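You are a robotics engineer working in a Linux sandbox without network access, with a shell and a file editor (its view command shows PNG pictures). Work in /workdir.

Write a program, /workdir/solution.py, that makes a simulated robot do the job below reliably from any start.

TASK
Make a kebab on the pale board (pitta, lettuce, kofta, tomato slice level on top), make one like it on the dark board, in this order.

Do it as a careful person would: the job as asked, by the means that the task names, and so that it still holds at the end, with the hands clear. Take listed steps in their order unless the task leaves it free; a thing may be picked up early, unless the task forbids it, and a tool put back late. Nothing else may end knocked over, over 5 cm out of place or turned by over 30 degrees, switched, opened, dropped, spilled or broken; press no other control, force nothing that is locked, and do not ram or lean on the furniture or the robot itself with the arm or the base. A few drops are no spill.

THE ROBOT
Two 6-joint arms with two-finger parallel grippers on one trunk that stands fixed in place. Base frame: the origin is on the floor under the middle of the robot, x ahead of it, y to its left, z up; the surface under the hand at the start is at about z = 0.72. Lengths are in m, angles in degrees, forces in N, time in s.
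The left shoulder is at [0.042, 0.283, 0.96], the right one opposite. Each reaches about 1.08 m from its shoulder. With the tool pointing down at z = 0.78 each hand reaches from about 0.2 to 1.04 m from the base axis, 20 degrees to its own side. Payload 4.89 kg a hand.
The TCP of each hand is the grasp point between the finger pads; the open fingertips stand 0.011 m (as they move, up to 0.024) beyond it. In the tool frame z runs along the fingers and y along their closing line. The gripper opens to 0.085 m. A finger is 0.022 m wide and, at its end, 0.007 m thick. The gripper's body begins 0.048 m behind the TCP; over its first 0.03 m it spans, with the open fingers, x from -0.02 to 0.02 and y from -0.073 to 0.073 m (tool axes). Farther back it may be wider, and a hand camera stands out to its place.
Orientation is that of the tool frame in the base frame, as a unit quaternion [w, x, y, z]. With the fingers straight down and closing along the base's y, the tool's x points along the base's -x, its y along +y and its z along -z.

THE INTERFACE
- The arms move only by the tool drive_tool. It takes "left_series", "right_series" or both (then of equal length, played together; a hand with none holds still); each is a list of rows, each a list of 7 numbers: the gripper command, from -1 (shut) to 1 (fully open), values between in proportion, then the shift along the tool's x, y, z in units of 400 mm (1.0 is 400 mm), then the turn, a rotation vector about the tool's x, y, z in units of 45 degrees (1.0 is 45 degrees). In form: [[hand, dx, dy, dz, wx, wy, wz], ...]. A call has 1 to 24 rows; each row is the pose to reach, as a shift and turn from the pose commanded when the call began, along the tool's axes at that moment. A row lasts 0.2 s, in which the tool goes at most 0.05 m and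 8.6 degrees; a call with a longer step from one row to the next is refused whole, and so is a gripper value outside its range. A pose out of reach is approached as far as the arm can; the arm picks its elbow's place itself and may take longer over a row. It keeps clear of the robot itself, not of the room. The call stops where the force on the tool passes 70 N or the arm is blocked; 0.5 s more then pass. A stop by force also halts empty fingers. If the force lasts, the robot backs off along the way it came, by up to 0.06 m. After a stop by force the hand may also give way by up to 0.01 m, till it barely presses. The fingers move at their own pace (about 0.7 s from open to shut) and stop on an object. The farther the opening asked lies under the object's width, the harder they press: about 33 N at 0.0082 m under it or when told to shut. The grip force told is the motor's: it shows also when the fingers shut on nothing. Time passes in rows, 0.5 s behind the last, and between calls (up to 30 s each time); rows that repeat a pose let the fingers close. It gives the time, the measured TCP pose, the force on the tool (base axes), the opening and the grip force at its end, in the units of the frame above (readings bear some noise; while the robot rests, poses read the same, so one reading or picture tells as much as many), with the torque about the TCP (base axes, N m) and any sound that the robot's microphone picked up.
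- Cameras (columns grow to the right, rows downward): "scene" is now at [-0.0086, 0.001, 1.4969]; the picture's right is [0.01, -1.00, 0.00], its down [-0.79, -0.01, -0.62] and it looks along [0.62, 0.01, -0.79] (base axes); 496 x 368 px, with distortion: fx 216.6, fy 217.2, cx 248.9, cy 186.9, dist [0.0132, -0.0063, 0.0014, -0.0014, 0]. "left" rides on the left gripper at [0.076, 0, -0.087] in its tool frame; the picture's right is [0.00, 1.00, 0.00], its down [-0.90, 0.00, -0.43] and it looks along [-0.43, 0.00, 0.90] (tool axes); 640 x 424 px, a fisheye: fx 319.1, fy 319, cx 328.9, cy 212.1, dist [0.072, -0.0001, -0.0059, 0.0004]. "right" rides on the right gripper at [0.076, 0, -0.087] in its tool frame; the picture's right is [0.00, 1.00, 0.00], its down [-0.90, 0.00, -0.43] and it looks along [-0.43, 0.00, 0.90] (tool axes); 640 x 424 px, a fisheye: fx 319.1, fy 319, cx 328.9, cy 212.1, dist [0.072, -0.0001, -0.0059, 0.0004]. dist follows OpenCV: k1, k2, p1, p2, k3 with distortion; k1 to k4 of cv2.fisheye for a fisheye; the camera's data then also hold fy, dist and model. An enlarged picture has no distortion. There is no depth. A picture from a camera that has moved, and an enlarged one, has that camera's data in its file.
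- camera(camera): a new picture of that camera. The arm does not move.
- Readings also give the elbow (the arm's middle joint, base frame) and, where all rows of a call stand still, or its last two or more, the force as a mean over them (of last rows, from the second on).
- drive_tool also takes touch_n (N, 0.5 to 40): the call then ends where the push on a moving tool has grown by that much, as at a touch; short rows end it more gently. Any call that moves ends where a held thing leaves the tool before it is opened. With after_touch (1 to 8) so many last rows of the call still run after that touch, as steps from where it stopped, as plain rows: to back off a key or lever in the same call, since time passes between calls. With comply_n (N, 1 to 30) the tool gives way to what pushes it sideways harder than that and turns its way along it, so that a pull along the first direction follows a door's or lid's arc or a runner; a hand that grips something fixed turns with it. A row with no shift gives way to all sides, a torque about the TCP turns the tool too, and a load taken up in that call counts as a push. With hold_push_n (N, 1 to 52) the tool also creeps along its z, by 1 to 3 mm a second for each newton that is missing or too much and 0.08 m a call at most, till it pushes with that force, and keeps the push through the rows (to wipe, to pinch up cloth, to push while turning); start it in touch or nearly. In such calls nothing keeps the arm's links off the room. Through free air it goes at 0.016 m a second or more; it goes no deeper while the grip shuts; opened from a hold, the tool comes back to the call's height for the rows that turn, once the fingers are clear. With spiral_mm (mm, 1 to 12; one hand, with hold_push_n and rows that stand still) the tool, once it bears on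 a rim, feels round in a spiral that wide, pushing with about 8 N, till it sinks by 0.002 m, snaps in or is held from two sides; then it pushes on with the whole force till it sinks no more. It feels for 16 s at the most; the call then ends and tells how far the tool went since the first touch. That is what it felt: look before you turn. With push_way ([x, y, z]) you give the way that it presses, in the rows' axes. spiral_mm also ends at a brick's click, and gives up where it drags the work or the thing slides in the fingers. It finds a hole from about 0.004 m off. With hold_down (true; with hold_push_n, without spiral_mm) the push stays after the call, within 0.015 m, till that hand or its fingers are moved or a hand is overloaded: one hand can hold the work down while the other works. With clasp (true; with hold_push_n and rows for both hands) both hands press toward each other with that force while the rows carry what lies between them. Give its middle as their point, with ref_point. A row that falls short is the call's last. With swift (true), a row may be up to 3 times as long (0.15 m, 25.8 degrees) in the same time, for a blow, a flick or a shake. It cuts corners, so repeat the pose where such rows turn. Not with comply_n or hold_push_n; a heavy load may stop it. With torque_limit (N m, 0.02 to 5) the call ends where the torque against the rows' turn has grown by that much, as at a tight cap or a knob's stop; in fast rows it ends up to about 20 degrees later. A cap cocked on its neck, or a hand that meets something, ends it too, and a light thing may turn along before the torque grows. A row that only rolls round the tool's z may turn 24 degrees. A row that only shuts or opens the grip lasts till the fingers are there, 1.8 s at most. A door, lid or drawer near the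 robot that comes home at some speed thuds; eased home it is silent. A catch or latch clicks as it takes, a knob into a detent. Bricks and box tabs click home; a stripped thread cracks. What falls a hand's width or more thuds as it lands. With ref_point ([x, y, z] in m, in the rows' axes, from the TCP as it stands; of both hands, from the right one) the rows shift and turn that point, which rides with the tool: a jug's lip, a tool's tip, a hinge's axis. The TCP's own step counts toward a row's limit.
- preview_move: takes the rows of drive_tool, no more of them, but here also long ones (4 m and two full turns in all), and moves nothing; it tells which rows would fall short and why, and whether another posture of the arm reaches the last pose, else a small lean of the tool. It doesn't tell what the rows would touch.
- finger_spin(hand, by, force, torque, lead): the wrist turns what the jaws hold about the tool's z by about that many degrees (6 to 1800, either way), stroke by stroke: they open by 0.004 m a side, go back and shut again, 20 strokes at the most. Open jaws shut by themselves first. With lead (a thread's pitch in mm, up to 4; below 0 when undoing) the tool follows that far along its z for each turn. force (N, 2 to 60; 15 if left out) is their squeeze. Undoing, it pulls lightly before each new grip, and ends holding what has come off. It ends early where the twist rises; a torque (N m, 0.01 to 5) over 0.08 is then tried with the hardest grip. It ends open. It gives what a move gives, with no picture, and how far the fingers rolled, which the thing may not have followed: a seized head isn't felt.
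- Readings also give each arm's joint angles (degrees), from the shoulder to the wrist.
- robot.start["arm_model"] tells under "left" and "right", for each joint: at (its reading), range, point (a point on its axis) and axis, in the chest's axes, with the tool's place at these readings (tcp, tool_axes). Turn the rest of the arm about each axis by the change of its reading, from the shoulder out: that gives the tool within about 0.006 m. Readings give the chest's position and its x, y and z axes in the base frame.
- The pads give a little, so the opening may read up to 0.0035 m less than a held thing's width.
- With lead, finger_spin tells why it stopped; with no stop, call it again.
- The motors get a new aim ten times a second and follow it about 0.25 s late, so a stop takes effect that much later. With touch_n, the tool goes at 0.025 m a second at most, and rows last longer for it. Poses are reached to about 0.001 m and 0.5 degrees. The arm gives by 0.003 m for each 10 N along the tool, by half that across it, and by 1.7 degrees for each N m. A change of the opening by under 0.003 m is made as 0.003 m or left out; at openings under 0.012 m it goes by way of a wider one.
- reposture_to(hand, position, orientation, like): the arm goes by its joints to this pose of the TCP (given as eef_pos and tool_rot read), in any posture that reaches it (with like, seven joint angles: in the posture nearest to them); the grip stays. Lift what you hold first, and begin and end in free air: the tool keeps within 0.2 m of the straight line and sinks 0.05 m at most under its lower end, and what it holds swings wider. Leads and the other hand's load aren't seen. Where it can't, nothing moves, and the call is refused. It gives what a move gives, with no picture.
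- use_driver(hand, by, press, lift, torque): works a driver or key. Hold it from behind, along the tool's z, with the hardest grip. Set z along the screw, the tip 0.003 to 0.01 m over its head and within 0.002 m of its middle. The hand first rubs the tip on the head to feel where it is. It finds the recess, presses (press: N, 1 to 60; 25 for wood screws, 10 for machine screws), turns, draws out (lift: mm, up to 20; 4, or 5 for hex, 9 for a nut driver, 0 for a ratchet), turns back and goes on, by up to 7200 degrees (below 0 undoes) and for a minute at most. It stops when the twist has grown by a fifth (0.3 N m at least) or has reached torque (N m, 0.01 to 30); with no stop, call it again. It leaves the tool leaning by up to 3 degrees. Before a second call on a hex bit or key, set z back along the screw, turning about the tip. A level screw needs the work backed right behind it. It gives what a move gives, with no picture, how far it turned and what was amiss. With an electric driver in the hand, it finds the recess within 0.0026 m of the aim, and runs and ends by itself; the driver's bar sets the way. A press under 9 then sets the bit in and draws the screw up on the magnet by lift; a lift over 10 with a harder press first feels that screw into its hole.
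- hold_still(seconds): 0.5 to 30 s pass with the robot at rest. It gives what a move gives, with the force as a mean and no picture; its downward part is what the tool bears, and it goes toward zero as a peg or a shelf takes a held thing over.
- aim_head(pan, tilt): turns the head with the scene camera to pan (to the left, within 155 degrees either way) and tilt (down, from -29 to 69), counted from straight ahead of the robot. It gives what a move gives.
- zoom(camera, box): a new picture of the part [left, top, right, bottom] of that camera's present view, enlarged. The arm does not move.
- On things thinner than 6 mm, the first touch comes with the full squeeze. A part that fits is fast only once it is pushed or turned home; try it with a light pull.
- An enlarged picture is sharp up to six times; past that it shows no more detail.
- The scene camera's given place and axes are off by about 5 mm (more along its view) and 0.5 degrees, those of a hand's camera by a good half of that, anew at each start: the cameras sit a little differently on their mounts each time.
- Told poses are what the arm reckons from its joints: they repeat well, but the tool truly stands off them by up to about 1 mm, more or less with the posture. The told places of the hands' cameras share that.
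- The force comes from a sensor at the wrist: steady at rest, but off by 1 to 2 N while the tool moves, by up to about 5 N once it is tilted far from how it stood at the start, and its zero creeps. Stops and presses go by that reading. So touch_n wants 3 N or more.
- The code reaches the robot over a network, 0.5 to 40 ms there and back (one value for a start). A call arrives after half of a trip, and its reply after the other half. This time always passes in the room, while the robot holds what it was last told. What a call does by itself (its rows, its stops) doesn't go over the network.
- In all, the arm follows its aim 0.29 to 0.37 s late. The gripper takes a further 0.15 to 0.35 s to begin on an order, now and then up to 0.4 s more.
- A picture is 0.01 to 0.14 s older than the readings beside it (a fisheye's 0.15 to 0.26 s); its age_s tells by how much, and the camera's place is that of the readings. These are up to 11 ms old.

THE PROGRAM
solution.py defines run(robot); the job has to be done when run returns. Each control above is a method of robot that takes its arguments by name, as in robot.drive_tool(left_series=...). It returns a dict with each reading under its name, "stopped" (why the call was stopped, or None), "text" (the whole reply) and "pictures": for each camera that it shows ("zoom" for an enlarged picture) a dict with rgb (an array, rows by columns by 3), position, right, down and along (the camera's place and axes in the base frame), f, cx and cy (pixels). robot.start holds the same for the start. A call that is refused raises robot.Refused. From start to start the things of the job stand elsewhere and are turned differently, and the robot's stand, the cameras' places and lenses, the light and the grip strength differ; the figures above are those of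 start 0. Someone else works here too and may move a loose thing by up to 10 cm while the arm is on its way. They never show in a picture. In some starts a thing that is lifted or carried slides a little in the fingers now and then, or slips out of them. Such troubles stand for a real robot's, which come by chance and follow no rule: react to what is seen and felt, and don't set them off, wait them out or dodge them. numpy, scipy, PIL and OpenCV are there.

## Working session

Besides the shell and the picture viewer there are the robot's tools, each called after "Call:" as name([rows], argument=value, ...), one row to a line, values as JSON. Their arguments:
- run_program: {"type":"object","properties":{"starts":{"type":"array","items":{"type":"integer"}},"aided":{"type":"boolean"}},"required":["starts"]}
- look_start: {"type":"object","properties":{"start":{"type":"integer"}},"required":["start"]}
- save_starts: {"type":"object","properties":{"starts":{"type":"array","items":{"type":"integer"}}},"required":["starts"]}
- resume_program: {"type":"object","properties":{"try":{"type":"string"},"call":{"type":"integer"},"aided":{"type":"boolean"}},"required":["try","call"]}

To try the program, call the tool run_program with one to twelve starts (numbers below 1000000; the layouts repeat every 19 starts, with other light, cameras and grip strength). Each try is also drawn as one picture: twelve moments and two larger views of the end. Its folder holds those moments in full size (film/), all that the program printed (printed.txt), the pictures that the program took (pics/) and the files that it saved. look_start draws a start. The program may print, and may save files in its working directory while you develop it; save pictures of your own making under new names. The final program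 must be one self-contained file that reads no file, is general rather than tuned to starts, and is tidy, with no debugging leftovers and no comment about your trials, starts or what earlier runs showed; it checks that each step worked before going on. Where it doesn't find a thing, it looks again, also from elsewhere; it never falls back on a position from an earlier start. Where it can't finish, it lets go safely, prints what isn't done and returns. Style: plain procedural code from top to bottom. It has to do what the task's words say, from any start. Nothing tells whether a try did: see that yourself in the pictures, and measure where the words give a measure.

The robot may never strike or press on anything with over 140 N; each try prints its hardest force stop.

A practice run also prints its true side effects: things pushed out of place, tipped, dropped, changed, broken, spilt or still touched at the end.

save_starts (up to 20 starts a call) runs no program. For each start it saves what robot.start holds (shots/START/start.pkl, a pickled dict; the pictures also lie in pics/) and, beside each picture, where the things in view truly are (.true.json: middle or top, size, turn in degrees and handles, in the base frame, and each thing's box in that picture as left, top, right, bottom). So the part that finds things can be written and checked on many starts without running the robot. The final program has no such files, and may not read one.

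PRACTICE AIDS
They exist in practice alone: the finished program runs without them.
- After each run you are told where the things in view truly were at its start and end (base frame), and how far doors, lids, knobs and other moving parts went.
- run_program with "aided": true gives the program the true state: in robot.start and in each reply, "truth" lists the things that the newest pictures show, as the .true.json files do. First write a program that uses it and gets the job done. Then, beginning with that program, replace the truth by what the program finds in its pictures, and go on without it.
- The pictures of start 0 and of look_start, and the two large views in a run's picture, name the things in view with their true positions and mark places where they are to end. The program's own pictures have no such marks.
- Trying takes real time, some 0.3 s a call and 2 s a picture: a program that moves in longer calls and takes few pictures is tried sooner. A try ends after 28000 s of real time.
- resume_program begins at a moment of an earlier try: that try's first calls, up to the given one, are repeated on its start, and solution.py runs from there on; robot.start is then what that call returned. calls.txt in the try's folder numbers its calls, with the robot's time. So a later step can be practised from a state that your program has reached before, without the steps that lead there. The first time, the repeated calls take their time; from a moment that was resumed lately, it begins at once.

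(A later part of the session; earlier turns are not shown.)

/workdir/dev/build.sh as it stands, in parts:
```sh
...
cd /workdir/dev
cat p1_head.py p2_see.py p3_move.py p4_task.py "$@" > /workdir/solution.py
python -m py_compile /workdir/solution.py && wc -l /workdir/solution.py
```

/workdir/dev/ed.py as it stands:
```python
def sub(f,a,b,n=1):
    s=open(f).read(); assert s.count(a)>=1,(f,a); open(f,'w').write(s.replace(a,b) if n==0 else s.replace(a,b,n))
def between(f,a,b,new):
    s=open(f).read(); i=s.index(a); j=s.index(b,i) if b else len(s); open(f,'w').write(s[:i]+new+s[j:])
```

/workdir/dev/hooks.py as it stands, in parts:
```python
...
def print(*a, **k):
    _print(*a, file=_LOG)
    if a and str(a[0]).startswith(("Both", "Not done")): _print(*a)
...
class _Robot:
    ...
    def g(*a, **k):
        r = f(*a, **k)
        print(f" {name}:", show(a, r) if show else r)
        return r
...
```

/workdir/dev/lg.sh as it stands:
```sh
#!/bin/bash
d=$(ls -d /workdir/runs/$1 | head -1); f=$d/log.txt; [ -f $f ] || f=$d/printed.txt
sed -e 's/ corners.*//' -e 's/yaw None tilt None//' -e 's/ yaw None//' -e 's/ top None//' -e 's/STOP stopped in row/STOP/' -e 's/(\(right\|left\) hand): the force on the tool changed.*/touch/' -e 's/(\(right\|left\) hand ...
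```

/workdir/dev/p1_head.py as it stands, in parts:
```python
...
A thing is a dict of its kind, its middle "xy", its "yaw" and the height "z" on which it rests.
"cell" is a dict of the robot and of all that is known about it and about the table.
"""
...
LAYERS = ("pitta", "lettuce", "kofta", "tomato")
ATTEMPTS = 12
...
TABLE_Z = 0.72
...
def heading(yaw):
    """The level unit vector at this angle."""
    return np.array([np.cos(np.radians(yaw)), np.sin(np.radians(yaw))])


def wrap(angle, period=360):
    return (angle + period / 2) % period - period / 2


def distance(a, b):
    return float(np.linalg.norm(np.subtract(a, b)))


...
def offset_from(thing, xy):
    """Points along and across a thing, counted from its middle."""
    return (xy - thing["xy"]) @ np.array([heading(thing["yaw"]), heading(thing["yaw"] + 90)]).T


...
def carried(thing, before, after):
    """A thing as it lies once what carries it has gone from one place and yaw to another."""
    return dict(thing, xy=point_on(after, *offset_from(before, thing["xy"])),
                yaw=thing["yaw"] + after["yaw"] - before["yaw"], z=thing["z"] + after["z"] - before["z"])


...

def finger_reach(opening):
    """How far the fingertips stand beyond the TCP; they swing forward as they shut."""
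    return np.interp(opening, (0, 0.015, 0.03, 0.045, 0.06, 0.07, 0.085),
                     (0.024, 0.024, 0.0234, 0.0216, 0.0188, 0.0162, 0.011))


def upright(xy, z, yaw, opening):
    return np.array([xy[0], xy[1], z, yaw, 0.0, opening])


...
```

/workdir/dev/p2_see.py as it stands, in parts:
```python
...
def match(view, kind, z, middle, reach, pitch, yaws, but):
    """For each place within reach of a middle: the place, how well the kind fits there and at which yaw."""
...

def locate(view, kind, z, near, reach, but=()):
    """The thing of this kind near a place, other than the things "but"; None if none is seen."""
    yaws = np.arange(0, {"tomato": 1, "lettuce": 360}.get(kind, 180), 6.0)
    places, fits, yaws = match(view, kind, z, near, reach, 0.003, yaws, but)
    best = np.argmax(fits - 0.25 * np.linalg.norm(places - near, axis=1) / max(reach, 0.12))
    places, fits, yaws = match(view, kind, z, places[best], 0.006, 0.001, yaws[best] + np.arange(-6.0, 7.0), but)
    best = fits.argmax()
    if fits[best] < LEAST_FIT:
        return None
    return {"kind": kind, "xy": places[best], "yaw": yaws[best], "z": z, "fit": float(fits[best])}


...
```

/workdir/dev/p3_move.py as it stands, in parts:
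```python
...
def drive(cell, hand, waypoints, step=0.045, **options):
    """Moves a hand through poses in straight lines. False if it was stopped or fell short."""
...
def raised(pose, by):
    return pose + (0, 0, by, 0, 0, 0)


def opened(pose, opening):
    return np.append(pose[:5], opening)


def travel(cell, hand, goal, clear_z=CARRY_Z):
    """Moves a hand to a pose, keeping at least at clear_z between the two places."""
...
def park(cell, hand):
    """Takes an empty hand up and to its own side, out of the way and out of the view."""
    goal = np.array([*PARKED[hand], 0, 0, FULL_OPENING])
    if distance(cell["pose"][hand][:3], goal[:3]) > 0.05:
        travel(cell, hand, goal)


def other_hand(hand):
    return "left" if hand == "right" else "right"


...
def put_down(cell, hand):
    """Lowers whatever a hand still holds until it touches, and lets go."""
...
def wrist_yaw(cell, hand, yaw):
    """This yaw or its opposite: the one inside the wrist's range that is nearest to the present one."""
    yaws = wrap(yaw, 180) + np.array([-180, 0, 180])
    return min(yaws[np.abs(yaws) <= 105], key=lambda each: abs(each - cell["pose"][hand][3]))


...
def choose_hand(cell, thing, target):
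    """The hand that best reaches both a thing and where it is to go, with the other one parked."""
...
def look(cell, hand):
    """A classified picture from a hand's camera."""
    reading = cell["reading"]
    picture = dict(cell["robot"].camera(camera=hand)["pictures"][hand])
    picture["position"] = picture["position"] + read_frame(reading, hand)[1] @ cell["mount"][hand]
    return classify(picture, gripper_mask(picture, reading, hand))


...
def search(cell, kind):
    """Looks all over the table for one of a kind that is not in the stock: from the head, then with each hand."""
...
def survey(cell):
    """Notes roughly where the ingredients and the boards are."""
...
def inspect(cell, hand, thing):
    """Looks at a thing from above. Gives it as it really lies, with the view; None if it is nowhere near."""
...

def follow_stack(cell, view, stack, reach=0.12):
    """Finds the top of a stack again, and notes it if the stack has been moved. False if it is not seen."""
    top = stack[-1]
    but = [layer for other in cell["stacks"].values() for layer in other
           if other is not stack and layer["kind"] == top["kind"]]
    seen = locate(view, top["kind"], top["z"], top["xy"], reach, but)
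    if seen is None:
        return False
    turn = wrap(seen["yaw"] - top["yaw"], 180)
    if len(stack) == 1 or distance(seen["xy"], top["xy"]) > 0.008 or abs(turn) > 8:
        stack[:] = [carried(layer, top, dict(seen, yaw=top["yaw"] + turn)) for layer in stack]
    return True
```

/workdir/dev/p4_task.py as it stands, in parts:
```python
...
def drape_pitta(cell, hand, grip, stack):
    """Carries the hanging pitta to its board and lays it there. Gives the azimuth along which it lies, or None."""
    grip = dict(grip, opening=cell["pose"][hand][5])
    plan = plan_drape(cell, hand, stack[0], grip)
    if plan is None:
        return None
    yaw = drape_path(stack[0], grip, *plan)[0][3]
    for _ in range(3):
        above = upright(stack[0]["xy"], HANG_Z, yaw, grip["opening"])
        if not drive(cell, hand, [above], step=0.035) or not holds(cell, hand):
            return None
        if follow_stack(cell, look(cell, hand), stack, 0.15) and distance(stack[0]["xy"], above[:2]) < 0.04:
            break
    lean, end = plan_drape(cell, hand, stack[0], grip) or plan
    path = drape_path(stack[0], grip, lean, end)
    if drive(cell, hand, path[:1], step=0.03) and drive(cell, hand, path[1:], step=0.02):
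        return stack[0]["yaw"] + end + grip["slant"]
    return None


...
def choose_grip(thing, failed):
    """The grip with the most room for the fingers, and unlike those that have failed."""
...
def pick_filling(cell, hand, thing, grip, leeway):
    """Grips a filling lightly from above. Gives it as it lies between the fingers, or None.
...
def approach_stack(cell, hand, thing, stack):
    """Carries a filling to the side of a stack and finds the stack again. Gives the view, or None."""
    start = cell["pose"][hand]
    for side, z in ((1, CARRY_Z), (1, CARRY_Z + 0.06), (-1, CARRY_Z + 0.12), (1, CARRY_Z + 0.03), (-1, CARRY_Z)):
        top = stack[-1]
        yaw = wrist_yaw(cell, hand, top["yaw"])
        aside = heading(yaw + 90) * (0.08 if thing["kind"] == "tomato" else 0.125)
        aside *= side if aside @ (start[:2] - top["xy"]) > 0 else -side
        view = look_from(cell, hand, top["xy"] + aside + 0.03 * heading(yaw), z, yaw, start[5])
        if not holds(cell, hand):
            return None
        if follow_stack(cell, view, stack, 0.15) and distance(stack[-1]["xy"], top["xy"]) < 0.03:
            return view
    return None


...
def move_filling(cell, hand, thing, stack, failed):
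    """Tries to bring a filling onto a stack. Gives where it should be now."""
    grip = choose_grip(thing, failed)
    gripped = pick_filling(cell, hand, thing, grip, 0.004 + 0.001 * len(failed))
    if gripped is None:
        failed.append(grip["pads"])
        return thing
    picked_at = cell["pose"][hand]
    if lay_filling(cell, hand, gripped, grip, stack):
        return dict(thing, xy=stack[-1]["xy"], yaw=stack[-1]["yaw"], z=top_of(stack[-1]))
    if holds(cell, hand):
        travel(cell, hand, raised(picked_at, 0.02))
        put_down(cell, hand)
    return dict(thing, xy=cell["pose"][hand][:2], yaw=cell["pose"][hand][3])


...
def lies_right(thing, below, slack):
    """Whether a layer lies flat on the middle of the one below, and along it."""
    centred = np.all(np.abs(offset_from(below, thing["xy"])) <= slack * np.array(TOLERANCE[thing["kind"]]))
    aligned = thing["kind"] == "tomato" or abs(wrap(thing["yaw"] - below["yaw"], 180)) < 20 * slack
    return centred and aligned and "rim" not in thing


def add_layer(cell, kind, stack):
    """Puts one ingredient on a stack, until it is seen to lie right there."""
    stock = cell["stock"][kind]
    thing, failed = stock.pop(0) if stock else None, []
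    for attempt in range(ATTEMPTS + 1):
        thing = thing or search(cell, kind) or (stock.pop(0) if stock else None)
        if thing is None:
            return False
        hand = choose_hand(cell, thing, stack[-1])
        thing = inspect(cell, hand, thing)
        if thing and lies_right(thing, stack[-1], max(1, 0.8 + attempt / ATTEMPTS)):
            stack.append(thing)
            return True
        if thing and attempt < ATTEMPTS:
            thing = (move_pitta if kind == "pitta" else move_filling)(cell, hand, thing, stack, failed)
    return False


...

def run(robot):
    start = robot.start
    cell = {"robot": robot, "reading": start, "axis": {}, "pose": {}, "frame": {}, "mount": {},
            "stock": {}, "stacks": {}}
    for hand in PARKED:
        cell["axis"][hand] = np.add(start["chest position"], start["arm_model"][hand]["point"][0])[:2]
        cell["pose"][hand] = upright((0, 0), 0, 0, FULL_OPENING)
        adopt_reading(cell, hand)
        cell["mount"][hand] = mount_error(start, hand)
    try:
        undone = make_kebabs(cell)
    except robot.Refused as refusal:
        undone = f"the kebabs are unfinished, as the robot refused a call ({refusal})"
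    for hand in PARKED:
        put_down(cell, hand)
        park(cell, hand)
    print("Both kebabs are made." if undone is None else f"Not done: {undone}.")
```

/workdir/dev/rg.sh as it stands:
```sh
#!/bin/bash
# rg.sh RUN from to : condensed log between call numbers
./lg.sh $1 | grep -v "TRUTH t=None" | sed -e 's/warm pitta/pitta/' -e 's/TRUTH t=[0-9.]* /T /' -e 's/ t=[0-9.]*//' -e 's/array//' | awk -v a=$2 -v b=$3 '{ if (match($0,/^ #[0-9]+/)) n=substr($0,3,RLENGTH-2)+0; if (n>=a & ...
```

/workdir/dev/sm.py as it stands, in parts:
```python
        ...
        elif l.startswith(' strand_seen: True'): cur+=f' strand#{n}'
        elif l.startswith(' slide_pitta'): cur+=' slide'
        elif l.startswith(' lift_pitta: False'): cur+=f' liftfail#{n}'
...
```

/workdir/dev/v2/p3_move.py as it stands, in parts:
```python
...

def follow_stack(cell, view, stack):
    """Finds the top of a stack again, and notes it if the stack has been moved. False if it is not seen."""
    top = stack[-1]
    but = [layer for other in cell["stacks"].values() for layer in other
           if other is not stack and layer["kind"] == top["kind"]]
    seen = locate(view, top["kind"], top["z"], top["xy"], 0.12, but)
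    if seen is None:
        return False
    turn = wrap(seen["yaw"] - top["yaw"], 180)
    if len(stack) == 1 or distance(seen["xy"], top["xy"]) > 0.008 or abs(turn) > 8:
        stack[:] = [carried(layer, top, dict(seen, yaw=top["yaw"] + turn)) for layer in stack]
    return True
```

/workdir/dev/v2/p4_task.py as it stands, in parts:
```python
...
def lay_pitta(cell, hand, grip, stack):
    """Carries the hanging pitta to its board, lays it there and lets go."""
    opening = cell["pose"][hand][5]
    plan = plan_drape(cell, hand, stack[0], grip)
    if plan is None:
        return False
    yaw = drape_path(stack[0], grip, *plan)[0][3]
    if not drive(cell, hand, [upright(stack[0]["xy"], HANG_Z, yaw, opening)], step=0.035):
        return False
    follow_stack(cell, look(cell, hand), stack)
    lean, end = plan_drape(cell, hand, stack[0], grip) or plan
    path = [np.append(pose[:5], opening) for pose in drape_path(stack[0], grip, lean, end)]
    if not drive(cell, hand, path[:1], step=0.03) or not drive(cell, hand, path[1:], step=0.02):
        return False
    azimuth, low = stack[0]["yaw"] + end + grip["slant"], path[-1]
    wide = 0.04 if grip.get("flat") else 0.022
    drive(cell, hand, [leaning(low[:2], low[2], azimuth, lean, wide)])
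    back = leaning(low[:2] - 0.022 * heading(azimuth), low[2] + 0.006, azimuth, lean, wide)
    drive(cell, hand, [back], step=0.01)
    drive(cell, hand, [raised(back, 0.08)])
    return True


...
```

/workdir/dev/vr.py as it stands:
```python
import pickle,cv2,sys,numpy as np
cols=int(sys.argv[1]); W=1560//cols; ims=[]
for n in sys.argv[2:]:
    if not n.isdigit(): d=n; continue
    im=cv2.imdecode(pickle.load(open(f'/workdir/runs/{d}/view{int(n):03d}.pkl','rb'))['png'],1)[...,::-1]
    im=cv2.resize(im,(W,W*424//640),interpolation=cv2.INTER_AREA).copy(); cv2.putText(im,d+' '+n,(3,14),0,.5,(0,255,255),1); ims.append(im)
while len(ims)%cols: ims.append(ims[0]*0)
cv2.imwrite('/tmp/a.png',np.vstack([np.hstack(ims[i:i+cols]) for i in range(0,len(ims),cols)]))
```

```bash
cd /workdir/dev; sed -n '/^  #166 /,/^  #175 /p' ../runs/053_start43/log.txt | cut -c1-170; cat > kf.py <<'EOF'
import re,glob,sys,numpy as np
for kind in ('lettuce','kofta','tomato'):
  o=[]
  for d in sorted(glob.glob('/workdir/runs/'+sys.argv[1])):
    L=open(d+'/log.txt').read().split('\n'); cur=None
    for i,l in enumerate(L):
        if l.startswith(' pick_filling'): cur=l.split()[1]
        if l.startswith(' slid:') and cur==kind:
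            G=[(re.search(r'p \[(.*?)\] F \[(.*?)\]',m),'STOP' in m) for m in L[i:i+12]]; G=[g for g in G if g[0]][:3]
            if len(G)==3: o.append(f"{eval(G[1][0][2])[2]-eval(G[0][0][2])[2]:.1f}"+('S' if G[1][1] else '')+f"/{eval(G[2][0][2])[2]-eval(G[0][0][2])[2]:.1f}")
  print(kind,' '.join(o))
EOF
python kf.py '053_*'
```

```text
  #166 t=271.2 r rows 10 p [0.5462, -0.204, 0.8435] F [0.9, 0.1, -1.0] w 0.0316 gf 4.5   
      TRUTH t=271.2 lamb kofta [0.547, -0.206, 0.819] yaw None tilt None top 0.835 corners [[0.511, -0.156, 0.815], [0.493, -0.187, 0.822], [0.579, -0.257, 0.805], [0.598
  #167 t=None camera {'camera': 'right'}
 follow_stack: True lettuce [ 0.6054 -0.0896] yaw 139 z 0.7450 fit 0.85 | err [1.4 0.4] true z 0.751 yaw -41.0
 approach_stack: True
 slid: None
  #168 t=272.9 r rows 4 p [0.605, -0.0895, 0.8011] F [0.2, 0.0, -0.6] w 0.0316 gf 3.6   
      TRUTH t=272.9 lamb kofta [0.605, -0.091, 0.777] yaw None tilt None top 0.792 corners [[0.57, -0.042, 0.773], [0.552, -0.072, 0.78], [0.638, -0.143, 0.762], [0.656, 
  #169 t=274.7 r rows 6 p [0.6049, -0.0897, 0.7787] F [1.0, 0.2, -0.6] w 0.0316 gf 4.3 {'touch_n': 3}  
      TRUTH t=274.7 cos lettuce leaf [0.603, -0.086, 0.751] yaw -36.0 tilt 4 top None
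      TRUTH t=274.7 lamb kofta [0.606, -0.092, 0.758] yaw None tilt None top 0.77 corners [[0.569, -0.042, 0.759], [0.552, -0.074, 0.762], [0.642, -0.144, 0.755], [0.658,
  #170 t=275.9 r rows 1 p [0.6049, -0.0897, 0.7787] F [0.8, 0.6, -0.3] w 0.0536 gf 0.1   
  #171 t=277.1 r rows 3 p [0.6047, -0.09, 0.8083] F [0.3, 0.9, -0.1] w 0.0536 gf 0.0   
      TRUTH t=277.1 warm pitta [0.587, -0.1, 0.741] yaw None tilt None top 0.75 corners [[0.583, -0.021, 0.741], [0.523, -0.056, 0.74], [0.591, -0.173, 0.741], [0.634, -0
      TRUTH t=277.1 cos lettuce leaf [0.541, -0.089, 0.756] yaw -67.0 tilt 17 top None
      TRUTH t=277.1 lamb kofta [0.549, -0.106, 0.76] yaw None tilt None top 0.776 corners [[0.534, -0.048, 0.767], [0.507, -0.071, 0.764], [0.564, -0.165, 0.754], [0.59, 
 choose_hand: right
  #172 t=279.0 r rows 3 p [0.6276, -0.1092, 0.8611] F [0.8, 1.1, -0.5] w 0.0852 gf 0.0   
      TRUTH t=279.0 warm pitta [0.58, -0.1, 0.741] yaw None tilt None top 0.747 corners [[0.597, -0.027, 0.741], [0.522, -0.05, 0.739], [0.567, -0.166, 0.739], [0.619, -0
      TRUTH t=279.0 cos lettuce leaf [0.528, -0.088, 0.756] yaw -63.0 tilt 16 top None
      TRUTH t=279.0 lamb kofta [0.535, -0.106, 0.762] yaw None tilt None top 0.778 corners [[0.514, -0.05, 0.764], [0.49, -0.076, 0.769], [0.552, -0.163, 0.748], [0.578, 
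  #173 t=None camera {'camera': 'right'}
 spot: None
  #174 t=280.6 r rows 4 p [0.6276, -0.1094, 1.0005] F [0.5, 0.7, -0.8] w 0.0852 gf 0.1   
  #175 t=None camera {'camera': 'right'}
lettuce -0.3/0.0 0.4/0.6 0.0/0.3 0.2/0.1 0.2/0.4 0.3/0.3 0.4/0.1 0.1/0.2 -0.5/-0.9 0.2/0.0 0.8/1.1 0.6/0.8 -0.1/0.2 0.2/0.3 0.2/0.0 0.1/0.0 0.0/0.0 -0.3/-0.1 -0.1/-0.5 0.8/0.2 0.4/0.5 -0.4/-0.4 0.4/0.1 0.0/0.3
kofta 2.2/0.6 1.6/0.9 0.7/0.8 1.1/0.7 0.7/1.1 1.9/0.4 1.0/1.3 2.0/1.3 0.1/0.6 0.2/0.3 1.2/1.7 1.6/1.4 0.0/0.8 0.0/0.3 1.4/1.7 1.2/0.5 0.5/0.8 2.4S/1.5 0.7/1.0 2.0/1.2 0.4/1.0 1.9/1.2 0.1/0.4 0.6/1.0
tomato 0.2/-0.2 0.5/0.5 0.0/0.1 0.2/0.0 -0.9/-0.8 0.3/0.0 0.4/-0.1 0.4/0.2 0.4/0.4 0.9/1.1 0.2/0.0 0.3/0.0 -0.2/-0.2 -0.4/-0.4 0.7/0.6 0.2/0.4 0.0/0.5 0.8/0.8 0.3/0.6 0.6/0.4 -0.5/-0.4 0.1/0.2 -0.6/-0.2
```

```bash
cd /workdir/dev; python sm.py '053_*' | cut -c1-200; grep -n "resum\|053" ../runs/05[4-6]_*/calls.txt | head -5; ls ../runs | tail -22 | tr '\n' ' '
```

```text
053_start20 34.3N | miss#56 7.5N LOST#65 carryfail#65 4.3N | 4.8N | 4.2N | 10.2N | 5.1N | 5.8N | 4.4N |  |  | t=329.4
053_start26 23.6N | 4.5N | 5.2N | 3.6N | 24.5N | miss#141 3.6N | 5.1N | 3.8N |  |  | t=308.4
053_start27 2.4N unsure#42 slide | 4.3N | 4.2N | 3.3N | 14.9N | miss#147 3.1N | 4.6N | 3.7N |  |  | t=314.5
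053_start36 18.9N unsure#42 | 5.1N | 4.9N | 4.1N | 10.5N | miss#141 2.9N | 5.2N | 3.7N |  |  | t=285.0
053_start40 2.8N | 4.3N | 4.4N | 3.7N | 17.8N | miss#147 3.2N | 5.3N | 3.5N |  |  | t=317.4
053_start42 5.3N | 5.0N | 4.0N | 4.1N | miss#215 miss#335 6.1N | miss#501 3.3N | 5.0N | 4.0N |  |  | t=347.7
053_start43 26.7N | 4.7N | 3.8N | 4.2N | 5.2N | miss#141 5.0N | 5.9N miss#182 miss#190 miss#193 miss#201 miss#212 miss#215 miss#223 2.5N carryfail#232 nogrip#250 miss#250 nogrip#267 miss#267 2.4N LOST
053_start49 15.0N | miss#57 3.0N | 3.8N | 3.8N | 2.8N | 3.4N | 4.3N | 3.4N |  |  | t=299.7
053_start50 16.7N | 4.7N | 4.6N | 3.7N | 3.7N | miss#138 2.4N | 5.2N | 3.5N |  |  | t=283.9
053_start51 5.4N | 5.0N | 4.3N | 4.7N | 6.5N | miss#139 3.1N | 5.4N | 4.8N |  |  | t=306.2
053_start52 7.3N | 4.9N | 4.2N | 4.1N | 9.6N | miss#141 3.9N | 5.6N | 4.2N |  |  | t=314.6
053_start56 5.5N | miss#50 5.4N | 4.4N | 4.0N | 6.4N | 5.4N | 5.3N | 4.2N |  |  | t=286.3
053_start49 053_start50 053_start51 053_start52 053_start56 054_start43 055_start43 056_start27 057_start26 058_start36 059_start20 060_start26 061_start36 062_start27 063_start20 063_start26 063_start36 063_start40 063_start43 063_start49 063_start50 063_start52 
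```

```bash
cd /workdir/dev; head -5 ../runs/054_start43/calls.txt | cut -c1-200; tail -3 ../runs/054_start43/calls.txt | cut -c1-200;  tail -3 ../runs/055_start43/calls.txt | cut -c1-200; cat ../runs/054_start43/printed.txt ../runs/055_start43/printed.txt | cut -c1-300 | head; sed -n 168,174p ../runs/053_start43/calls.txt | cut -c1-200; python vr.py 2 053_start43 173 175
```

```text
1 3.6 s drive_tool
2 5.6 s drive_tool
3 5.6 s camera
4 5.6 s zoom
5 10.7 s drive_tool
191 287.2 s drive_tool
192 287.2 s camera
193 287.3 s camera
179 283.2 s hold_still
180 283.2 s camera
181 283.3 s camera
start [0.606, -0.089, 0.741] [0.603, -0.086, 0.75] -35.0 4 [0.605, -0.091, 0.756] [0.8, 0.6, -0.3]
wait0 [0.606, -0.089, 0.741] [0.604, -0.085, 0.75] -34.0 2 [0.605, -0.09, 0.756] [0.8, 0.6, -0.2]
wait1 [0.606, -0.09, 0.741] [0.604, -0.085, 0.75] -34.0 2 [0.605, -0.09, 0.756] [0.7, 0.9, 0.1]
wait2 [0.606, -0.09, 0.741] [0.604, -0.085, 0.75] -34.0 2 [0.605, -0.09, 0.756] [1.0, 0.6, 0.0]
wait3 [0.606, -0.09, 0.741] [0.604, -0.085, 0.75] -34.0 2 [0.605, -0.09, 0.756] [0.5, 0.7, 0.0]
up0 [0.606, -0.09, 0.741] [0.604, -0.085, 0.749] -34.0 2 [0.605, -0.09, 0.756] [0.2, 0.4, -0.9]
up1 [0.606, -0.09, 0.741] [0.604, -0.085, 0.75] -34.0 2 [0.605, -0.09, 0.756] [0.6, 0.5, -0.1]
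up2 [0.606, -0.09, 0.741] [0.604, -0.085, 0.75] -34.0 2 [0.605, -0.09, 0.756] [0.4, 0.5, -0.2]
up3 [0.606, -0.09, 0.741] [0.604, -0.085, 0.75] -34.0 2 [0.605, -0.09, 0.756] [0.1, -0.2, 0.0]
up4 [0.606, -0.09, 0.741] [0.604, -0.085, 0.75] -34.0 2 [0.605, -0.09, 0.756] [0.8, 0.6, 0.5]
168 272.9 s drive_tool
169 274.7 s drive_tool
170 275.9 s drive_tool
171 277.1 s drive_tool
172 279.0 s drive_tool
173 279.0 s camera
174 280.6 s drive_tool
```

View /tmp/a.png

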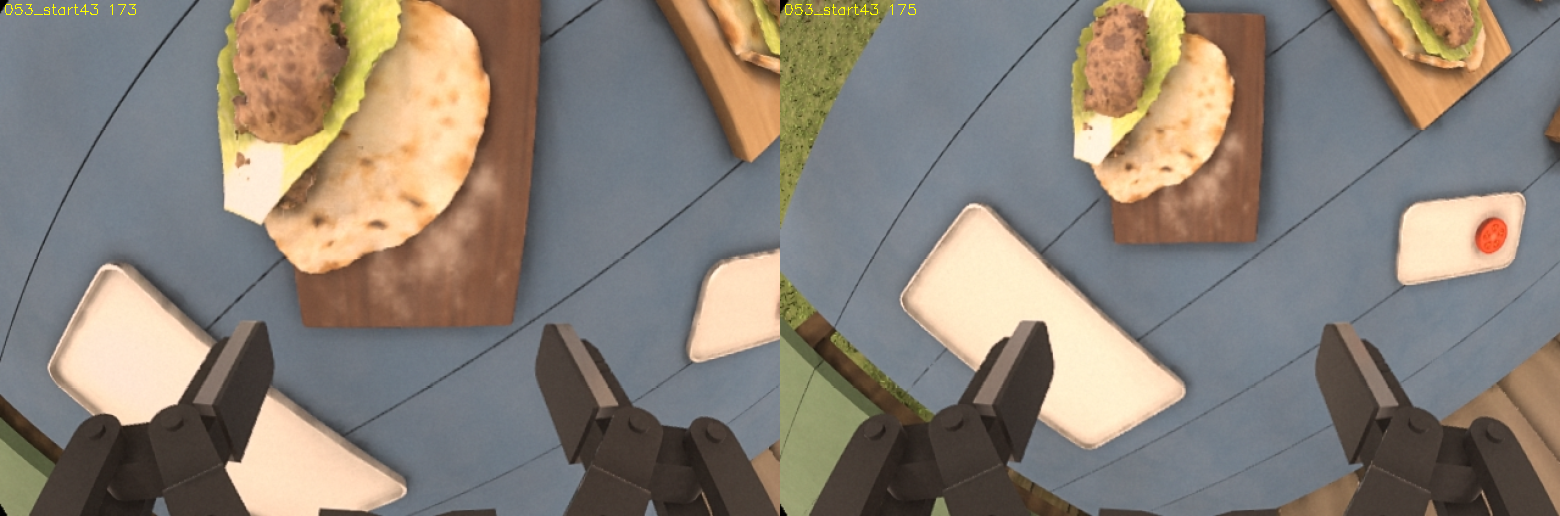

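```bash
cd /workdir/dev; python - <<'EOF'
from ed import *
between('p3_move.py','def follow_stack(',None,'''def follow_stack(cell, view, stack):
    """Finds the top of a stack again, and notes it if the stack has been moved. False if it is not seen on it.

    A top layer that has gone elsewhere without its board goes back into the stock.
    """
    top = stack[-1]
    but = [layer for other in cell["stacks"].values() for layer in other
           if other is not stack and layer["kind"] == top["kind"]]
    seen = locate(view, top["kind"], top["z"], top["xy"], 0.15, but + cell["stock"].get(top["kind"], []))
    if seen is None:
        return False
    shift, turn = distance(seen["xy"], top["xy"]), wrap(seen["yaw"] - top["yaw"], 180)
    moved = [carried(layer, top, dict(seen, yaw=top["yaw"] + turn)) for layer in stack]
    if len(stack) > 1 and shift > 0.025 and fit_of(view, stack[0]) > fit_of(view, moved[0]):
        cell["stock"][stack.pop()["kind"]].insert(0, seen)
        return False
    if len(stack) == 1 or shift > 0.008 or abs(turn) > 8:
        stack[:] = moved
    return True


''')
sub('p2_see.py','def locate(view','''def fit_of(view, thing):
    """How well a view shows a thing at about its noted place."""
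    yaws = thing["yaw"] + np.arange(-6.0, 7.0, 3)
    return match(view, thing["kind"], thing["z"], thing["xy"], 0.009, 0.003, yaws, ())[1].max()


def locate(view''')
sub('p4_task.py','follow_stack(cell, look(cell, hand), stack, 0.15)','follow_stack(cell, look(cell, hand), stack)')
sub('p4_task.py','''        if follow_stack(cell, view, stack, 0.15) and distance(stack[-1]["xy"], top["xy"]) < 0.03:
            return view
    return None''','''        if follow_stack(cell, view, stack) and distance(stack[-1]["xy"], top["xy"]) < 0.03:
            return view
        if next_layer(stack) != thing["kind"]:
            break
    return None''')
sub('p4_task.py','''    picked_at = cell["pose"][hand]
''','''    vacant = cell["vacant"].setdefault(thing["kind"], cell["pose"][hand])
''')
sub('p4_task.py','''        travel(cell, hand, raised(picked_at, 0.02))
''','''        travel(cell, hand, opened(raised(vacant, 0.02), cell["pose"][hand][5]))
''')
between('p4_task.py','def add_layer(','def run(','''def add_layer(cell, stack):
    """Puts the next ingredient on a stack, until it is seen to lie right there. False if that cannot be done.

    If the layer below turns out to have come off, the ingredient goes back into the stock.
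    """
    kind = next_layer(stack)
    stock = cell["stock"][kind]
    thing, failed = stock.pop(0) if stock else None, []
    for attempt in range(ATTEMPTS + 1):
        thing = thing or search(cell, kind) or (stock.pop(0) if stock else None)
        if thing is None:
            return False
        hand = choose_hand(cell, thing, stack[-1])
        thing = inspect(cell, hand, thing)
        if thing and lies_right(thing, stack[-1], max(1, 0.8 + attempt / ATTEMPTS)):
            stack.append(thing)
            return True
        if thing and attempt < ATTEMPTS:
            thing = (move_pitta if kind == "pitta" else move_filling)(cell, hand, thing, stack, failed)
        if next_layer(stack) != kind:
            stock.insert(0, thing)
            return True
    return False


def build_up(cell, stack):
    """Adds layers to a stack until it is a kebab. False if that cannot be done."""
    for _ in range(3 * len(LAYERS)):
        if next_layer(stack) is None or not add_layer(cell, stack):
            break
    return next_layer(stack) is None


def make_kebabs(cell):
    """Makes the kebabs in turn, then looks at the top of each once more. Gives what is not done, or None."""
    survey(cell)
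    for board, stack in cell["stacks"].items():
        if not stack:
            return f"the {board} was not found"
        if not build_up(cell, stack):
            return f"the kebab on the {board} lacks its {next_layer(stack)} and all that comes after it"
    for board, stack in cell["stacks"].items():
        cell["stock"]["tomato"] = [stack.pop()]
        if not build_up(cell, stack):
            return f"the {next_layer(stack)} on the {board} has not stayed in its place"
    return None


''')
sub('p4_task.py','"stock": {}, "stacks": {}}','"stock": {}, "stacks": {}, "vacant": {}}')
sub('p1_head.py','def finger_reach(','''def next_layer(stack):
    """What is to go on a stack next; None once it is a kebab."""
    return (*LAYERS, None)[len(stack) - 1]


def finger_reach(''')
sub('p1_head.py','''"cell" is a dict''','''A stack is a list of things: a board and the layers on it. The stock holds the ingredients that are still to be used.
"cell" is a dict''')
EOF
cat > e37.py <<'EOF'
# real disturbances made with the robot's own hand, without telling the program
import copy as _copy
def _free(cell, xy, d, r=0.075):
    T = robot0.start["truth"]; T = T["things"] if isinstance(T, dict) else T
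    best = max(range(0, 360, 15), key=lambda a: min(distance(xy + d * heading(a), t["centre"][:2]) - (0.08 if "tray" in t["name"] else 0) for t in T if distance(t["centre"][:2], xy) > 0.03))
    return d * heading(best)
def _shift_filling(cell, thing, d):
    hand = "right"; park(cell, "left"); keep = {k: list(v) for k, v in cell["stacks"].items()}; stock = list(cell["stock"][thing["kind"]])
    for s in cell["stacks"].values():
        if s[-1] is thing: s.pop()
    cell["stock"][thing["kind"]][:] = [t for t in stock if t is not thing]
    failed = []
    for _ in range(4):
        t = inspect(cell, hand, thing); g = choose_grip(t, failed)
        if pick_filling(cell, hand, t, g, 0.006): break
        failed.append(g["pads"])
    p = cell["pose"][hand]; travel(cell, hand, p + (*_free(cell, thing["xy"], d), 0.03, 20, 0, 0)); put_down(cell, hand)
    for k in keep: cell["stacks"][k][:] = keep[k]
    cell["stock"][thing["kind"]][:] = stock; print("=== SHIFTED", thing["kind"])
def _shift_board(cell, board, d):
    hand = "left" if board["kind"] == "pale board" else "right"; park(cell, other_hand(hand))
    way = _free(cell, board["xy"], d); u = offset_from(dict(board, xy=np.zeros(2)), way / d)
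    k = np.argmax(np.abs(u)); n = np.sign(u[k]) * heading(board["yaw"] + 90 * k); half = (0.105, 0.07)[k]
    yaw = wrist_yaw(cell, hand, board["yaw"] + 90 * k)
    p = upright(board["xy"] - (half + 0.02) * n, TABLE_Z + 0.006, yaw, 0.06)
    travel(cell, hand, raised(p, 0.04)); drive(cell, hand, [p, p + (*((d + 0.009) * n), 0, 0, 0, 0)], step=0.01); drive(cell, hand, [raised(cell["pose"][hand] - (*(0.01 * n), 0, 0, 0, 0), 0.08)])
    print("=== SHIFTED", board["kind"])
_al = add_layer; _done = set()
def add_layer(cell, stack):
    key = (stack[0]["kind"], next_layer(stack)); first = key not in _done; _done.add(key)
    if first and key == ("pale board", "lettuce"): _shift_board(cell, stack[0], 0.06)
    if first and key == ("pale board", "kofta"): _shift_filling(cell, stack[-1], 0.095)
    if first and key == ("pale board", "tomato"): _shift_filling(cell, cell["stock"]["tomato"][0], 0.095)
    if first and key == ("dark board", "pitta"): _shift_board(cell, stack[0], 0.06)
    if first and key == ("dark board", "tomato"): _shift_filling(cell, stack[-1], 0.095)
    return _al(cell, stack)
_run2 = run
def run(robot):
    global robot0
    robot0 = robot; _run2(robot)
EOF
./build.sh hooks.py e37.py
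```

```text
1201 /workdir/solution.py
```

Call:
run_program(starts=[26,40,49,52], aided=true)

```text
start 26: the program ran to its end; ended at 518 s after 352 calls; force stops 0; side effects: none; picture: runs/064_start26/film.png
truly, at the start (base frame, m): warm pitta middle [0.573, 0.475, 0.751]; warm pitta middle [0.762, 0.42, 0.751]; cos lettuce leaf middle [0.714, -0.296, 0.732], turned -92.0 degrees; cos lettuce leaf middle [0.813, -0.299, 0.732], turned -92.0 degrees; lamb kofta middle [0.56, -0.294, 0.734]; lamb kofta middle [0.632, -0.299, 0.733]; tomato slice middle [0.779, 0.096, 0.729]; tomato slice middle [0.792, 0.021, 0.729]; pale board middle [0.475, 0.214, 0.729], turned -125.0 degrees; dark board middle [0.517, -0.028, 0.729], turned 169.0 degrees; white fillings tray middle [0.691, -0.297, 0.726], turned -92.0 degrees; slatted trivet middle [0.573, 0.474, 0.734], turned -90.0 degrees; white tomato dish middle [0.786, 0.059, 0.724], turned -80.0 degrees; slatted trivet middle [0.762, 0.421, 0.734], turned -61.0 degrees
truly, at the end (base frame, m): warm pitta middle [0.433, 0.24, 0.741]; warm pitta middle [0.46, -0.016, 0.741]; cos lettuce leaf middle [0.436, 0.24, 0.75], turned -125.0 degrees; cos lettuce leaf middle [0.464, -0.02, 0.749], turned 168.0 degrees; lamb kofta middle [0.466, -0.021, 0.755]; lamb kofta middle [0.435, 0.235, 0.756]; tomato slice middle [0.462, -0.018, 0.769]; tomato slice middle [0.438, 0.237, 0.769]; pale board middle [0.435, 0.24, 0.729], turned -128.0 degrees; dark board middle [0.466, -0.02, 0.729], turned 169.0 degrees; slatted trivet middle [0.573, 0.474, 0.734], turned -90.0 degrees; slatted trivet middle [0.762, 0.421, 0.734], turned -61.0 degrees
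Both kebabs are made.

start 40: the program ran to its end; ended at 561 s after 364 calls; force stops 0; side effects: none; picture: runs/064_start40/film.png
truly, at the start (base frame, m): warm pitta middle [0.536, 0.471, 0.751]; warm pitta middle [0.807, 0.341, 0.751]; cos lettuce leaf middle [0.621, -0.28, 0.732], turned -89.0 degrees; cos lettuce leaf middle [0.72, -0.278, 0.732], turned -89.0 degrees; lamb kofta middle [0.468, -0.286, 0.734]; lamb kofta middle [0.539, -0.287, 0.733]; tomato slice middle [0.878, 0.063, 0.729]; tomato slice middle [0.841, -0.003, 0.729]; pale board middle [0.487, 0.238, 0.729], turned 93.0 degrees; dark board middle [0.678, -0.035, 0.729], turned -88.0 degrees; white fillings tray middle [0.598, -0.282, 0.726], turned -89.0 degrees; slatted trivet middle [0.536, 0.47, 0.734], turned -70.0 degrees; slatted trivet middle [0.808, 0.341, 0.734], turned -123.0 degrees; white tomato dish middle [0.859, 0.03, 0.724], turned -120.0 degrees
truly, at the end (base frame, m): warm pitta middle [0.485, 0.176, 0.741]; warm pitta middle [0.678, 0.053, 0.741]; cos lettuce leaf middle [0.486, 0.179, 0.75], turned -87.0 degrees; cos lettuce leaf middle [0.678, 0.045, 0.749], turned -89.0 degrees; lamb kofta middle [0.677, 0.041, 0.755]; lamb kofta middle [0.487, 0.175, 0.756]; tomato slice middle [0.68, 0.042, 0.769]; tomato slice middle [0.488, 0.173, 0.769]; pale board middle [0.491, 0.174, 0.729], turned 93.0 degrees; dark board middle [0.68, 0.032, 0.729], turned -88.0 degrees; slatted trivet middle [0.536, 0.47, 0.734], turned -70.0 degrees; white fillings tray middle [0.598, -0.282, 0.726], turned -89.0 degrees
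Both kebabs are made.

start 49: the program ran to its end; ended at 277 s after 222 calls; force stops 0; side effects: none; picture: runs/064_start49/film.png
truly, at the start (base frame, m): warm pitta middle [0.551, 0.322, 0.751]; warm pitta middle [0.789, 0.342, 0.751]; cos lettuce leaf middle [0.555, -0.316, 0.732], turned -93.0 degrees; cos lettuce leaf middle [0.653, -0.322, 0.732], turned -93.0 degrees; lamb kofta middle [0.401, -0.311, 0.734]; lamb kofta middle [0.473, -0.318, 0.733]; tomato slice middle [0.721, 0.11, 0.729]; tomato slice middle [0.696, 0.038, 0.729]; pale board middle [0.322, 0.132, 0.729], turned -6.0 degrees; dark board middle [0.387, -0.064, 0.729], turned 6.0 degrees; slatted trivet middle [0.551, 0.322, 0.734], turned -91.0 degrees; slatted trivet middle [0.789, 0.343, 0.734], turned -71.0 degrees; white fillings tray middle [0.532, -0.317, 0.726], turned -93.0 degrees; white tomato dish middle [0.708, 0.074, 0.724], turned -109.0 degrees
truly, at the end (base frame, m): warm pitta middle [0.331, 0.175, 0.741]; warm pitta middle [0.789, 0.342, 0.751]; cos lettuce leaf middle [0.552, -0.315, 0.732], turned -94.0 degrees; cos lettuce leaf middle [0.361, 0.295, 0.728], turned 179.0 degrees; lamb kofta middle [0.401, -0.311, 0.734]; lamb kofta middle [0.473, -0.318, 0.733]; tomato slice middle [0.721, 0.11, 0.729]; tomato slice middle [0.696, 0.038, 0.729]; pale board middle [0.328, 0.178, 0.729], turned -5.0 degrees; dark board middle [0.387, -0.064, 0.729], turned 6.0 degrees; slatted trivet middle [0.551, 0.322, 0.734], turned -91.0 degrees
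Not done: the kebab on the pale board lacks its lettuce and all that comes after it.

start 52: the program ran to its end; ended at 755 s after 571 calls; force stops 0; side effects: none; picture: runs/064_start52/film.png
truly, at the start (base frame, m): warm pitta middle [0.64, 0.43, 0.751]; warm pitta middle [0.827, 0.376, 0.751]; cos lettuce leaf middle [0.717, -0.347, 0.732], turned -105.0 degrees; cos lettuce leaf middle [0.812, -0.373, 0.732], turned -105.0 degrees; lamb kofta middle [0.568, -0.311, 0.734]; lamb kofta middle [0.636, -0.332, 0.733]; tomato slice middle [0.792, 0.169, 0.729]; tomato slice middle [0.811, 0.096, 0.729]; pale board middle [0.584, 0.162, 0.729], turned 75.0 degrees; dark board middle [0.525, -0.071, 0.729], turned 11.0 degrees; white fillings tray middle [0.694, -0.343, 0.726], turned -105.0 degrees; slatted trivet middle [0.64, 0.429, 0.734], turned -92.0 degrees; slatted trivet middle [0.827, 0.377, 0.734], turned -93.0 degrees; white tomato dish middle [0.801, 0.133, 0.724], turned -76.0 degrees
truly, at the end (base frame, m): warm pitta middle [0.543, 0.174, 0.741]; warm pitta middle [0.457, -0.083, 0.741]; cos lettuce leaf middle [0.548, 0.183, 0.75], turned -101.0 degrees; cos lettuce leaf middle [0.456, -0.085, 0.754], turned -172.0 degrees; lamb kofta middle [0.364, -0.104, 0.748]; lamb kofta middle [0.551, 0.177, 0.756]; tomato slice middle [0.835, 0.003, 0.725]; tomato slice middle [0.554, 0.18, 0.769]; pale board middle [0.543, 0.178, 0.729], turned 79.0 degrees; dark board middle [0.458, -0.083, 0.729], turned 11.0 degrees; slatted trivet middle [0.64, 0.429, 0.734], turned -92.0 degrees; white fillings tray middle [0.694, -0.343, 0.726], turned -105.0 degrees
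Not done: the kebab on the dark board lacks its tomato and all that comes after it.
```

```bash
cd /workdir/dev; sed -i "s/        elif l.startswith(' slide_pitta')/        elif l.startswith('=== '): cur+=' <'+l[12:]+'>'\n&/" sm.py; python sm.py '064_*' | cut -c1-600; grep -n "SHIFTED" ../runs/064_start49/log.txt; ./rg.sh 064_start49 75 150 200 | grep -v "^ #[0-9]* [lr] x" | cut -c1-150 | head -50
```

```text
064_start26 24.5N | <pale board> 4.8N | 3.6N <lettuce> 4.9N nostack#96 carryfail#96 | miss#108 miss#115 miss#123 2.6N LOST#132 carryfail#132 nogrip#150 miss#150 miss#157 miss#164 4.1N | 5.8N | 3.8N <tomato> 3.5N | <dark board> 2.4N | miss#288 2.9N | 4.9N | 4.7N LOST#329 <kofta> 3.9N |  |  | t=518.1
064_start40 4.7N | <pale board> 4.7N | 3.5N <lettuce> 4.1N nostack#98 carryfail#98 | 6.3N | 4.7N | 4.2N <tomato> 3.6N | LOST#170 <dark board> 4.9N | miss#238 3.3N LOST#247 carryfail#247 2.3N LOST#265 carryfail#265 miss#274 miss#281 2.5N | 5.2N | 3.4N LOST#329 <kofta> 3.4N LOST#339 carryfail#339 4.0N |  |  | t=561.4
064_start49 3.3N | <pale board> miss#70 3.8N | 2.8N <lettuce> 4.0N nostack#109 carryfail#109 | miss#121 miss#128 miss#136 miss#141 miss#146 miss#151 miss#156 2.5N 2.5N miss#197 nogrip#214 miss#214 miss#219 | Not done: the kebab on the pale board lacks its lettuce and  t=277.0
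064_start52 3.7N | <pale board> 5.0N | 4.7N <lettuce> 3.9N nostack#94 carryfail#94 | miss#106 miss#113 miss#121 miss#129 5.0N | 3.9N | 3.9N <tomato> 3.9N | <dark board> 34.2N | miss#251 miss#259 3.6N | 5.3N | 5.1N <kofta> 4.8N nostack#313 nostack#315 nostack#317 nostack#319 nostack#321 carryfail#321 4.2N nostack#335 nostack#337 nostack#339 nostack#341 nostack#343 carryfail#343 3.8N nostack#357 nostack#359 nostack#361 nostack#363 nostack#365 carryfail#365 4.1N nostack#379 nostack#381 nostack#383 nostack#385 nostack#387 carryfail#387 4.4N nostack#401 nostack#403 nostack#405 nostack#407 nostack#4
113:=== SHIFTED pale board
192:=== SHIFTED lettuce
 pick_filling: lettuce [ 0.647 -0.32 ] yaw 81 z 0.7256 fit 0.82 | err [-2. -1.] tz 0.732 yaw -100.0
 T leaf [0.354, 0.002, 0.823] yaw 177.0 tilt 0
 follow_stack: True pitta [0.3354 0.1862] yaw 0 z 0.7380 fit 0.59 | err [ 5.4 -1.8] tz 0.741
 T leaf [0.373, 0.061, 0.884] yaw 180.0 tilt 0
 follow_stack: True pitta [0.3354 0.1862] yaw 0 z 0.7380 fit 0.59 | err [ 5.4 -1.8] tz 0.741
 approach_stack: True
 slid: None
 T leaf [0.337, 0.185, 0.773] yaw 180.0 tilt 0
 T leaf [0.337, 0.185, 0.751] yaw 180.0 tilt 0
 spot: lettuce [0.3374 0.1852] yaw 0 z 0.7450 fit 0.83 | err [0.4 0.2] tz 0.751 yaw 180.0
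 lies_right: True
 add_layer: True
 spot: lettuce [0.3354 0.1842] yaw 0 z 0.7450 fit 0.85 | err [-1.6 -0.8] tz 0.751 yaw 180.0
 choose_grip: {cost: 1.926, along: -0.006, turn: 0, width: 0.078, across: 0.0, opening: 0.085}
 spot: lettuce [0.3334 0.1852] yaw 0 z 0.7450 fit 0.83 | err [-3.6 0.2] tz 0.751 yaw 180.0
 pick_filling: lettuce [0.3334 0.1852] yaw 0 z 0.7401 fit 0.83 | err [-3.6 1.2] tz 0.75 yaw 180.0
 T leaf [0.362, 0.28, 0.78] yaw -160.0 tilt 2
 T leaf [0.362, 0.28, 0.747] yaw -160.0 tilt 2
 T leaf [0.358, 0.3, 0.728] yaw 171.0 tilt 1
=== SHIFTED lettuce
 spot: kofta [ 0.475 -0.316] yaw 88 z 0.7240 fit 0.65 | err [2. 2.] tz 0.733
 choose_grip: {cost: 0.043, along: 0, turn: 0, width: 0.042, across: 0.0, opening: 0.058}
 spot: kofta [ 0.474 -0.314] yaw 87 z 0.7240 fit 0.60 | err [1. 4.] tz 0.733
 T leaf [0.548, -0.315, 0.737] yaw -94.0 tilt 21
 pick_filling: kofta [ 0.474 -0.314] yaw 87 z 0.7239 fit 0.60 | err [0. 4.] tz 0.733
 T lamb kofta [0.363, 0.062, 0.818] top 0.834
 follow_stack: False pitta [0.3354 0.1862] yaw 0 z 0.7380 fit 0.59 | err [ 4.4 -0.8] tz 0.741
 approach_stack: False
 T lamb kofta [0.473, -0.318, 0.746] top 0.762
 add_layer: True
 spot: lettuce [0.3554 0.3002] yaw 352 z 0.7240 fit 0.84 | err [-2.6 0.2] tz 0.728 yaw 171.0
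 choose_grip: {cost: 0.998, along: -0.006, turn: 0, width: 0.078, across: 0.0, opening: 0.085}
 spot: lettuce [0.3524 0.3002] yaw 352 z 0.7240 fit 0.80 | err [-5.6 0.2] tz 0.728 yaw 171.0
 pick_filling: None
 spot: lettuce [0.3574 0.2992] yaw 351 z 0.7240 fit 0.84 | err [-0.6 -0.8] tz 0.728 yaw 171.0
 choose_grip: {cost: 1.308, along: -0.018, turn: 0, width: 0.075, across: 0.001, opening: 0.084}
 spot: lettuce [0.3524 0.3002] yaw 351 z 0.7240 fit 0.81 | err [-5.6 0.2] tz 0.728 yaw 171.0
 pick_filling: None
 spot: lettuce [0.3564 0.2992] yaw 351 z 0.7240 fit 0.84 | err [-1.6 -0.8] tz 0.728 yaw 171.0
 choose_grip: {cost: 1.411, along: -0.038, turn: 0, width: 0.063, across: 0.0, opening: 0.071}
 spot: lettuce [0.3534 0.2992] yaw 352 z 0.7240 fit 0.83 | err [-4.6 -0.8] tz 0.728 yaw 171.0
 T pitta [0.331, 0.176, 0.741] top 0.745
 T pale board [0.329, 0.179, 0.729] yaw -5.0 tilt 0
 pick_filling: None
 spot: lettuce [0.3534 0.2992] yaw 352 z 0.7240 fit 0.75 | err [-4.6 -0.8] tz 0.728 yaw 171.0
 choose_grip: {cost: 1.053, along: -0.018, turn: 0, width: 0.075, across: 0.0, opening: 0.085}
 spot: lettuce [0.3534 0.2992] yaw 352 z 0.7240 fit 0.81 | err [-4.6 -0.8] tz 0.728 yaw 171.0
 pick_filling: None
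 spot: lettuce [0.3534 0.2992] yaw 352 z 0.7240 fit 0.81 | err [-4.6 -0.8] tz 0.728 yaw 171.0
 choose_grip: {cost: 0.967, along: -0.006, turn: 0, width: 0.078, across: 0.0, opening: 0.085}
```

```bash
cd /workdir/dev; ./rg.sh 064_start52 100 136 200 | grep "STOP\|T \|choose" | cut -c1-130; echo; ./rg.sh 064_start26 102 172 200 | grep "STOP\|T \|choose\|squeeze" | cut -c1-130 | head -40; python vr.py 3 064_start49 116 064_start52 101 064_start26 103 064_start52 313 064_start40 254 064_start40 269
```

```text
 choose_grip: {cost: 0.882, along: -0.018, turn: 0, width: 0.075, across: 0.001, opening: 0.084}
 #105 r x11 p [0.3998, 0.1479, 0.7485] w 0.0851 gf 0.0 STOP 5 touch
 choose_grip: {cost: 1.028, along: -0.006, turn: 0, width: 0.078, across: 0.0, opening: 0.085}
 #112 r x11 p [0.4026, 0.1603, 0.749] w 0.0851 gf 0.2 STOP 5 touch
 choose_grip: {cost: 1.152, along: -0.038, turn: 0, width: 0.063, across: 0.0, opening: 0.071}
 #119 r x11 p [0.3905, 0.1284, 0.7477] w 0.0711 gf 0.0 STOP 7 touch
 T pitta [0.534, 0.174, 0.741] top 0.746
 T pale board [0.534, 0.179, 0.729] yaw 76.0 tilt 0
 choose_grip: {cost: 0.888, along: -0.006, turn: 0, width: 0.078, across: 0.0, opening: 0.085}
 #127 r x11 p [0.4029, 0.159, 0.743] w 0.0851 gf 1.2 STOP 7 touch
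 T pitta [0.543, 0.174, 0.741] top 0.746
 T pale board [0.543, 0.178, 0.729] yaw 79.0 tilt 0
 choose_grip: {cost: 0.762, along: 0.02, turn: 0, width: 0.08, across: 0.0, opening: 0.085}
 #135 r x11 p [0.4135, 0.1842, 0.7306] w 0.0851 gf 0.4 STOP 11 touch
 T leaf [0.408, 0.169, 0.728] yaw -109.0 tilt 0

 choose_grip: {cost: 1.024, along: -0.006, turn: 0, width: 0.078, across: 0.0, opening: 0.085}
 #107 r x11 p [0.3228, 0.288, 0.7489] w 0.0853 gf 0.0 STOP 5 touch
 choose_grip: {cost: 1.374, along: -0.018, turn: 0, width: 0.075, across: 0.0, opening: 0.085}
 #114 r x11 p [0.3172, 0.2751, 0.7488] w 0.0853 gf 0.1 STOP 5 touch
 choose_grip: {cost: 1.43, along: 0.058, turn: 0, width: 0.07, across: 0.001, opening: 0.084}
 #121 r x11 p [0.3498, 0.3513, 0.7428] w 0.0853 gf 0.1 STOP 8 touch
 T pitta [0.433, 0.241, 0.741] top 0.746
 T pale board [0.434, 0.241, 0.729] yaw -128.0 tilt 0
 choose_grip: {cost: 0.847, along: 0.02, turn: 0, width: 0.08, across: 0.0, opening: 0.085}
 #129 r x11 p [0.3332, 0.3121, 0.7428] w 0.0853 gf 0.0 STOP 7 touch
 #132 r x3 p [0.3336, 0.314, 0.8318] w 0.0765 gf 0.0 STOP 3 LOST
 choose_grip: {cost: 0.819, along: 0.02, turn: 0, width: 0.08, across: 0.0, opening: 0.085}
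 #139 r x11 p [0.3327, 0.3125, 0.7418] w 0.0853 gf 0.0 STOP 8 touch
 T leaf [0.322, 0.297, 0.728] yaw -115.0 tilt 5
 choose_grip: {cost: 0.79, along: -0.018, turn: 0, width: 0.075, across: 0.001, opening: 0.084}
 #156 r x11 p [0.3115, 0.2741, 0.7484] w 0.0853 gf 0.2 STOP 6 touch
 choose_grip: {cost: 0.891, along: -0.006, turn: 0, width: 0.078, across: 0.0, opening: 0.085}
 #163 r x11 p [0.3176, 0.2856, 0.7482] w 0.0853 gf 0.0 STOP 5 touch
 choose_grip: {cost: 1.119, along: 0.02, turn: 0, width: 0.08, across: 0.0, opening: 0.085}
 #170 r x11 p [0.3287, 0.3116, 0.731] w 0.0853 gf 0.2 STOP 11 touchTraceback (most recent call last):
  File "/workdir/dev/vr.py", line 5, in <module>
    im=cv2.imdecode(pickle.load(open(f'/workdir/runs/{d}/view{int(n):03d}.pkl','rb'))['png'],1)[...,::-1]
                                ~~~~^^^^^^^^^^^^^^^^^^^^^^^^^^^^^^^^^^^^^^^^^^^^^^^^
FileNotFoundError: [Errno 2] No such file or directory: '/workdir/runs/064_start52/view313.pkl'
```

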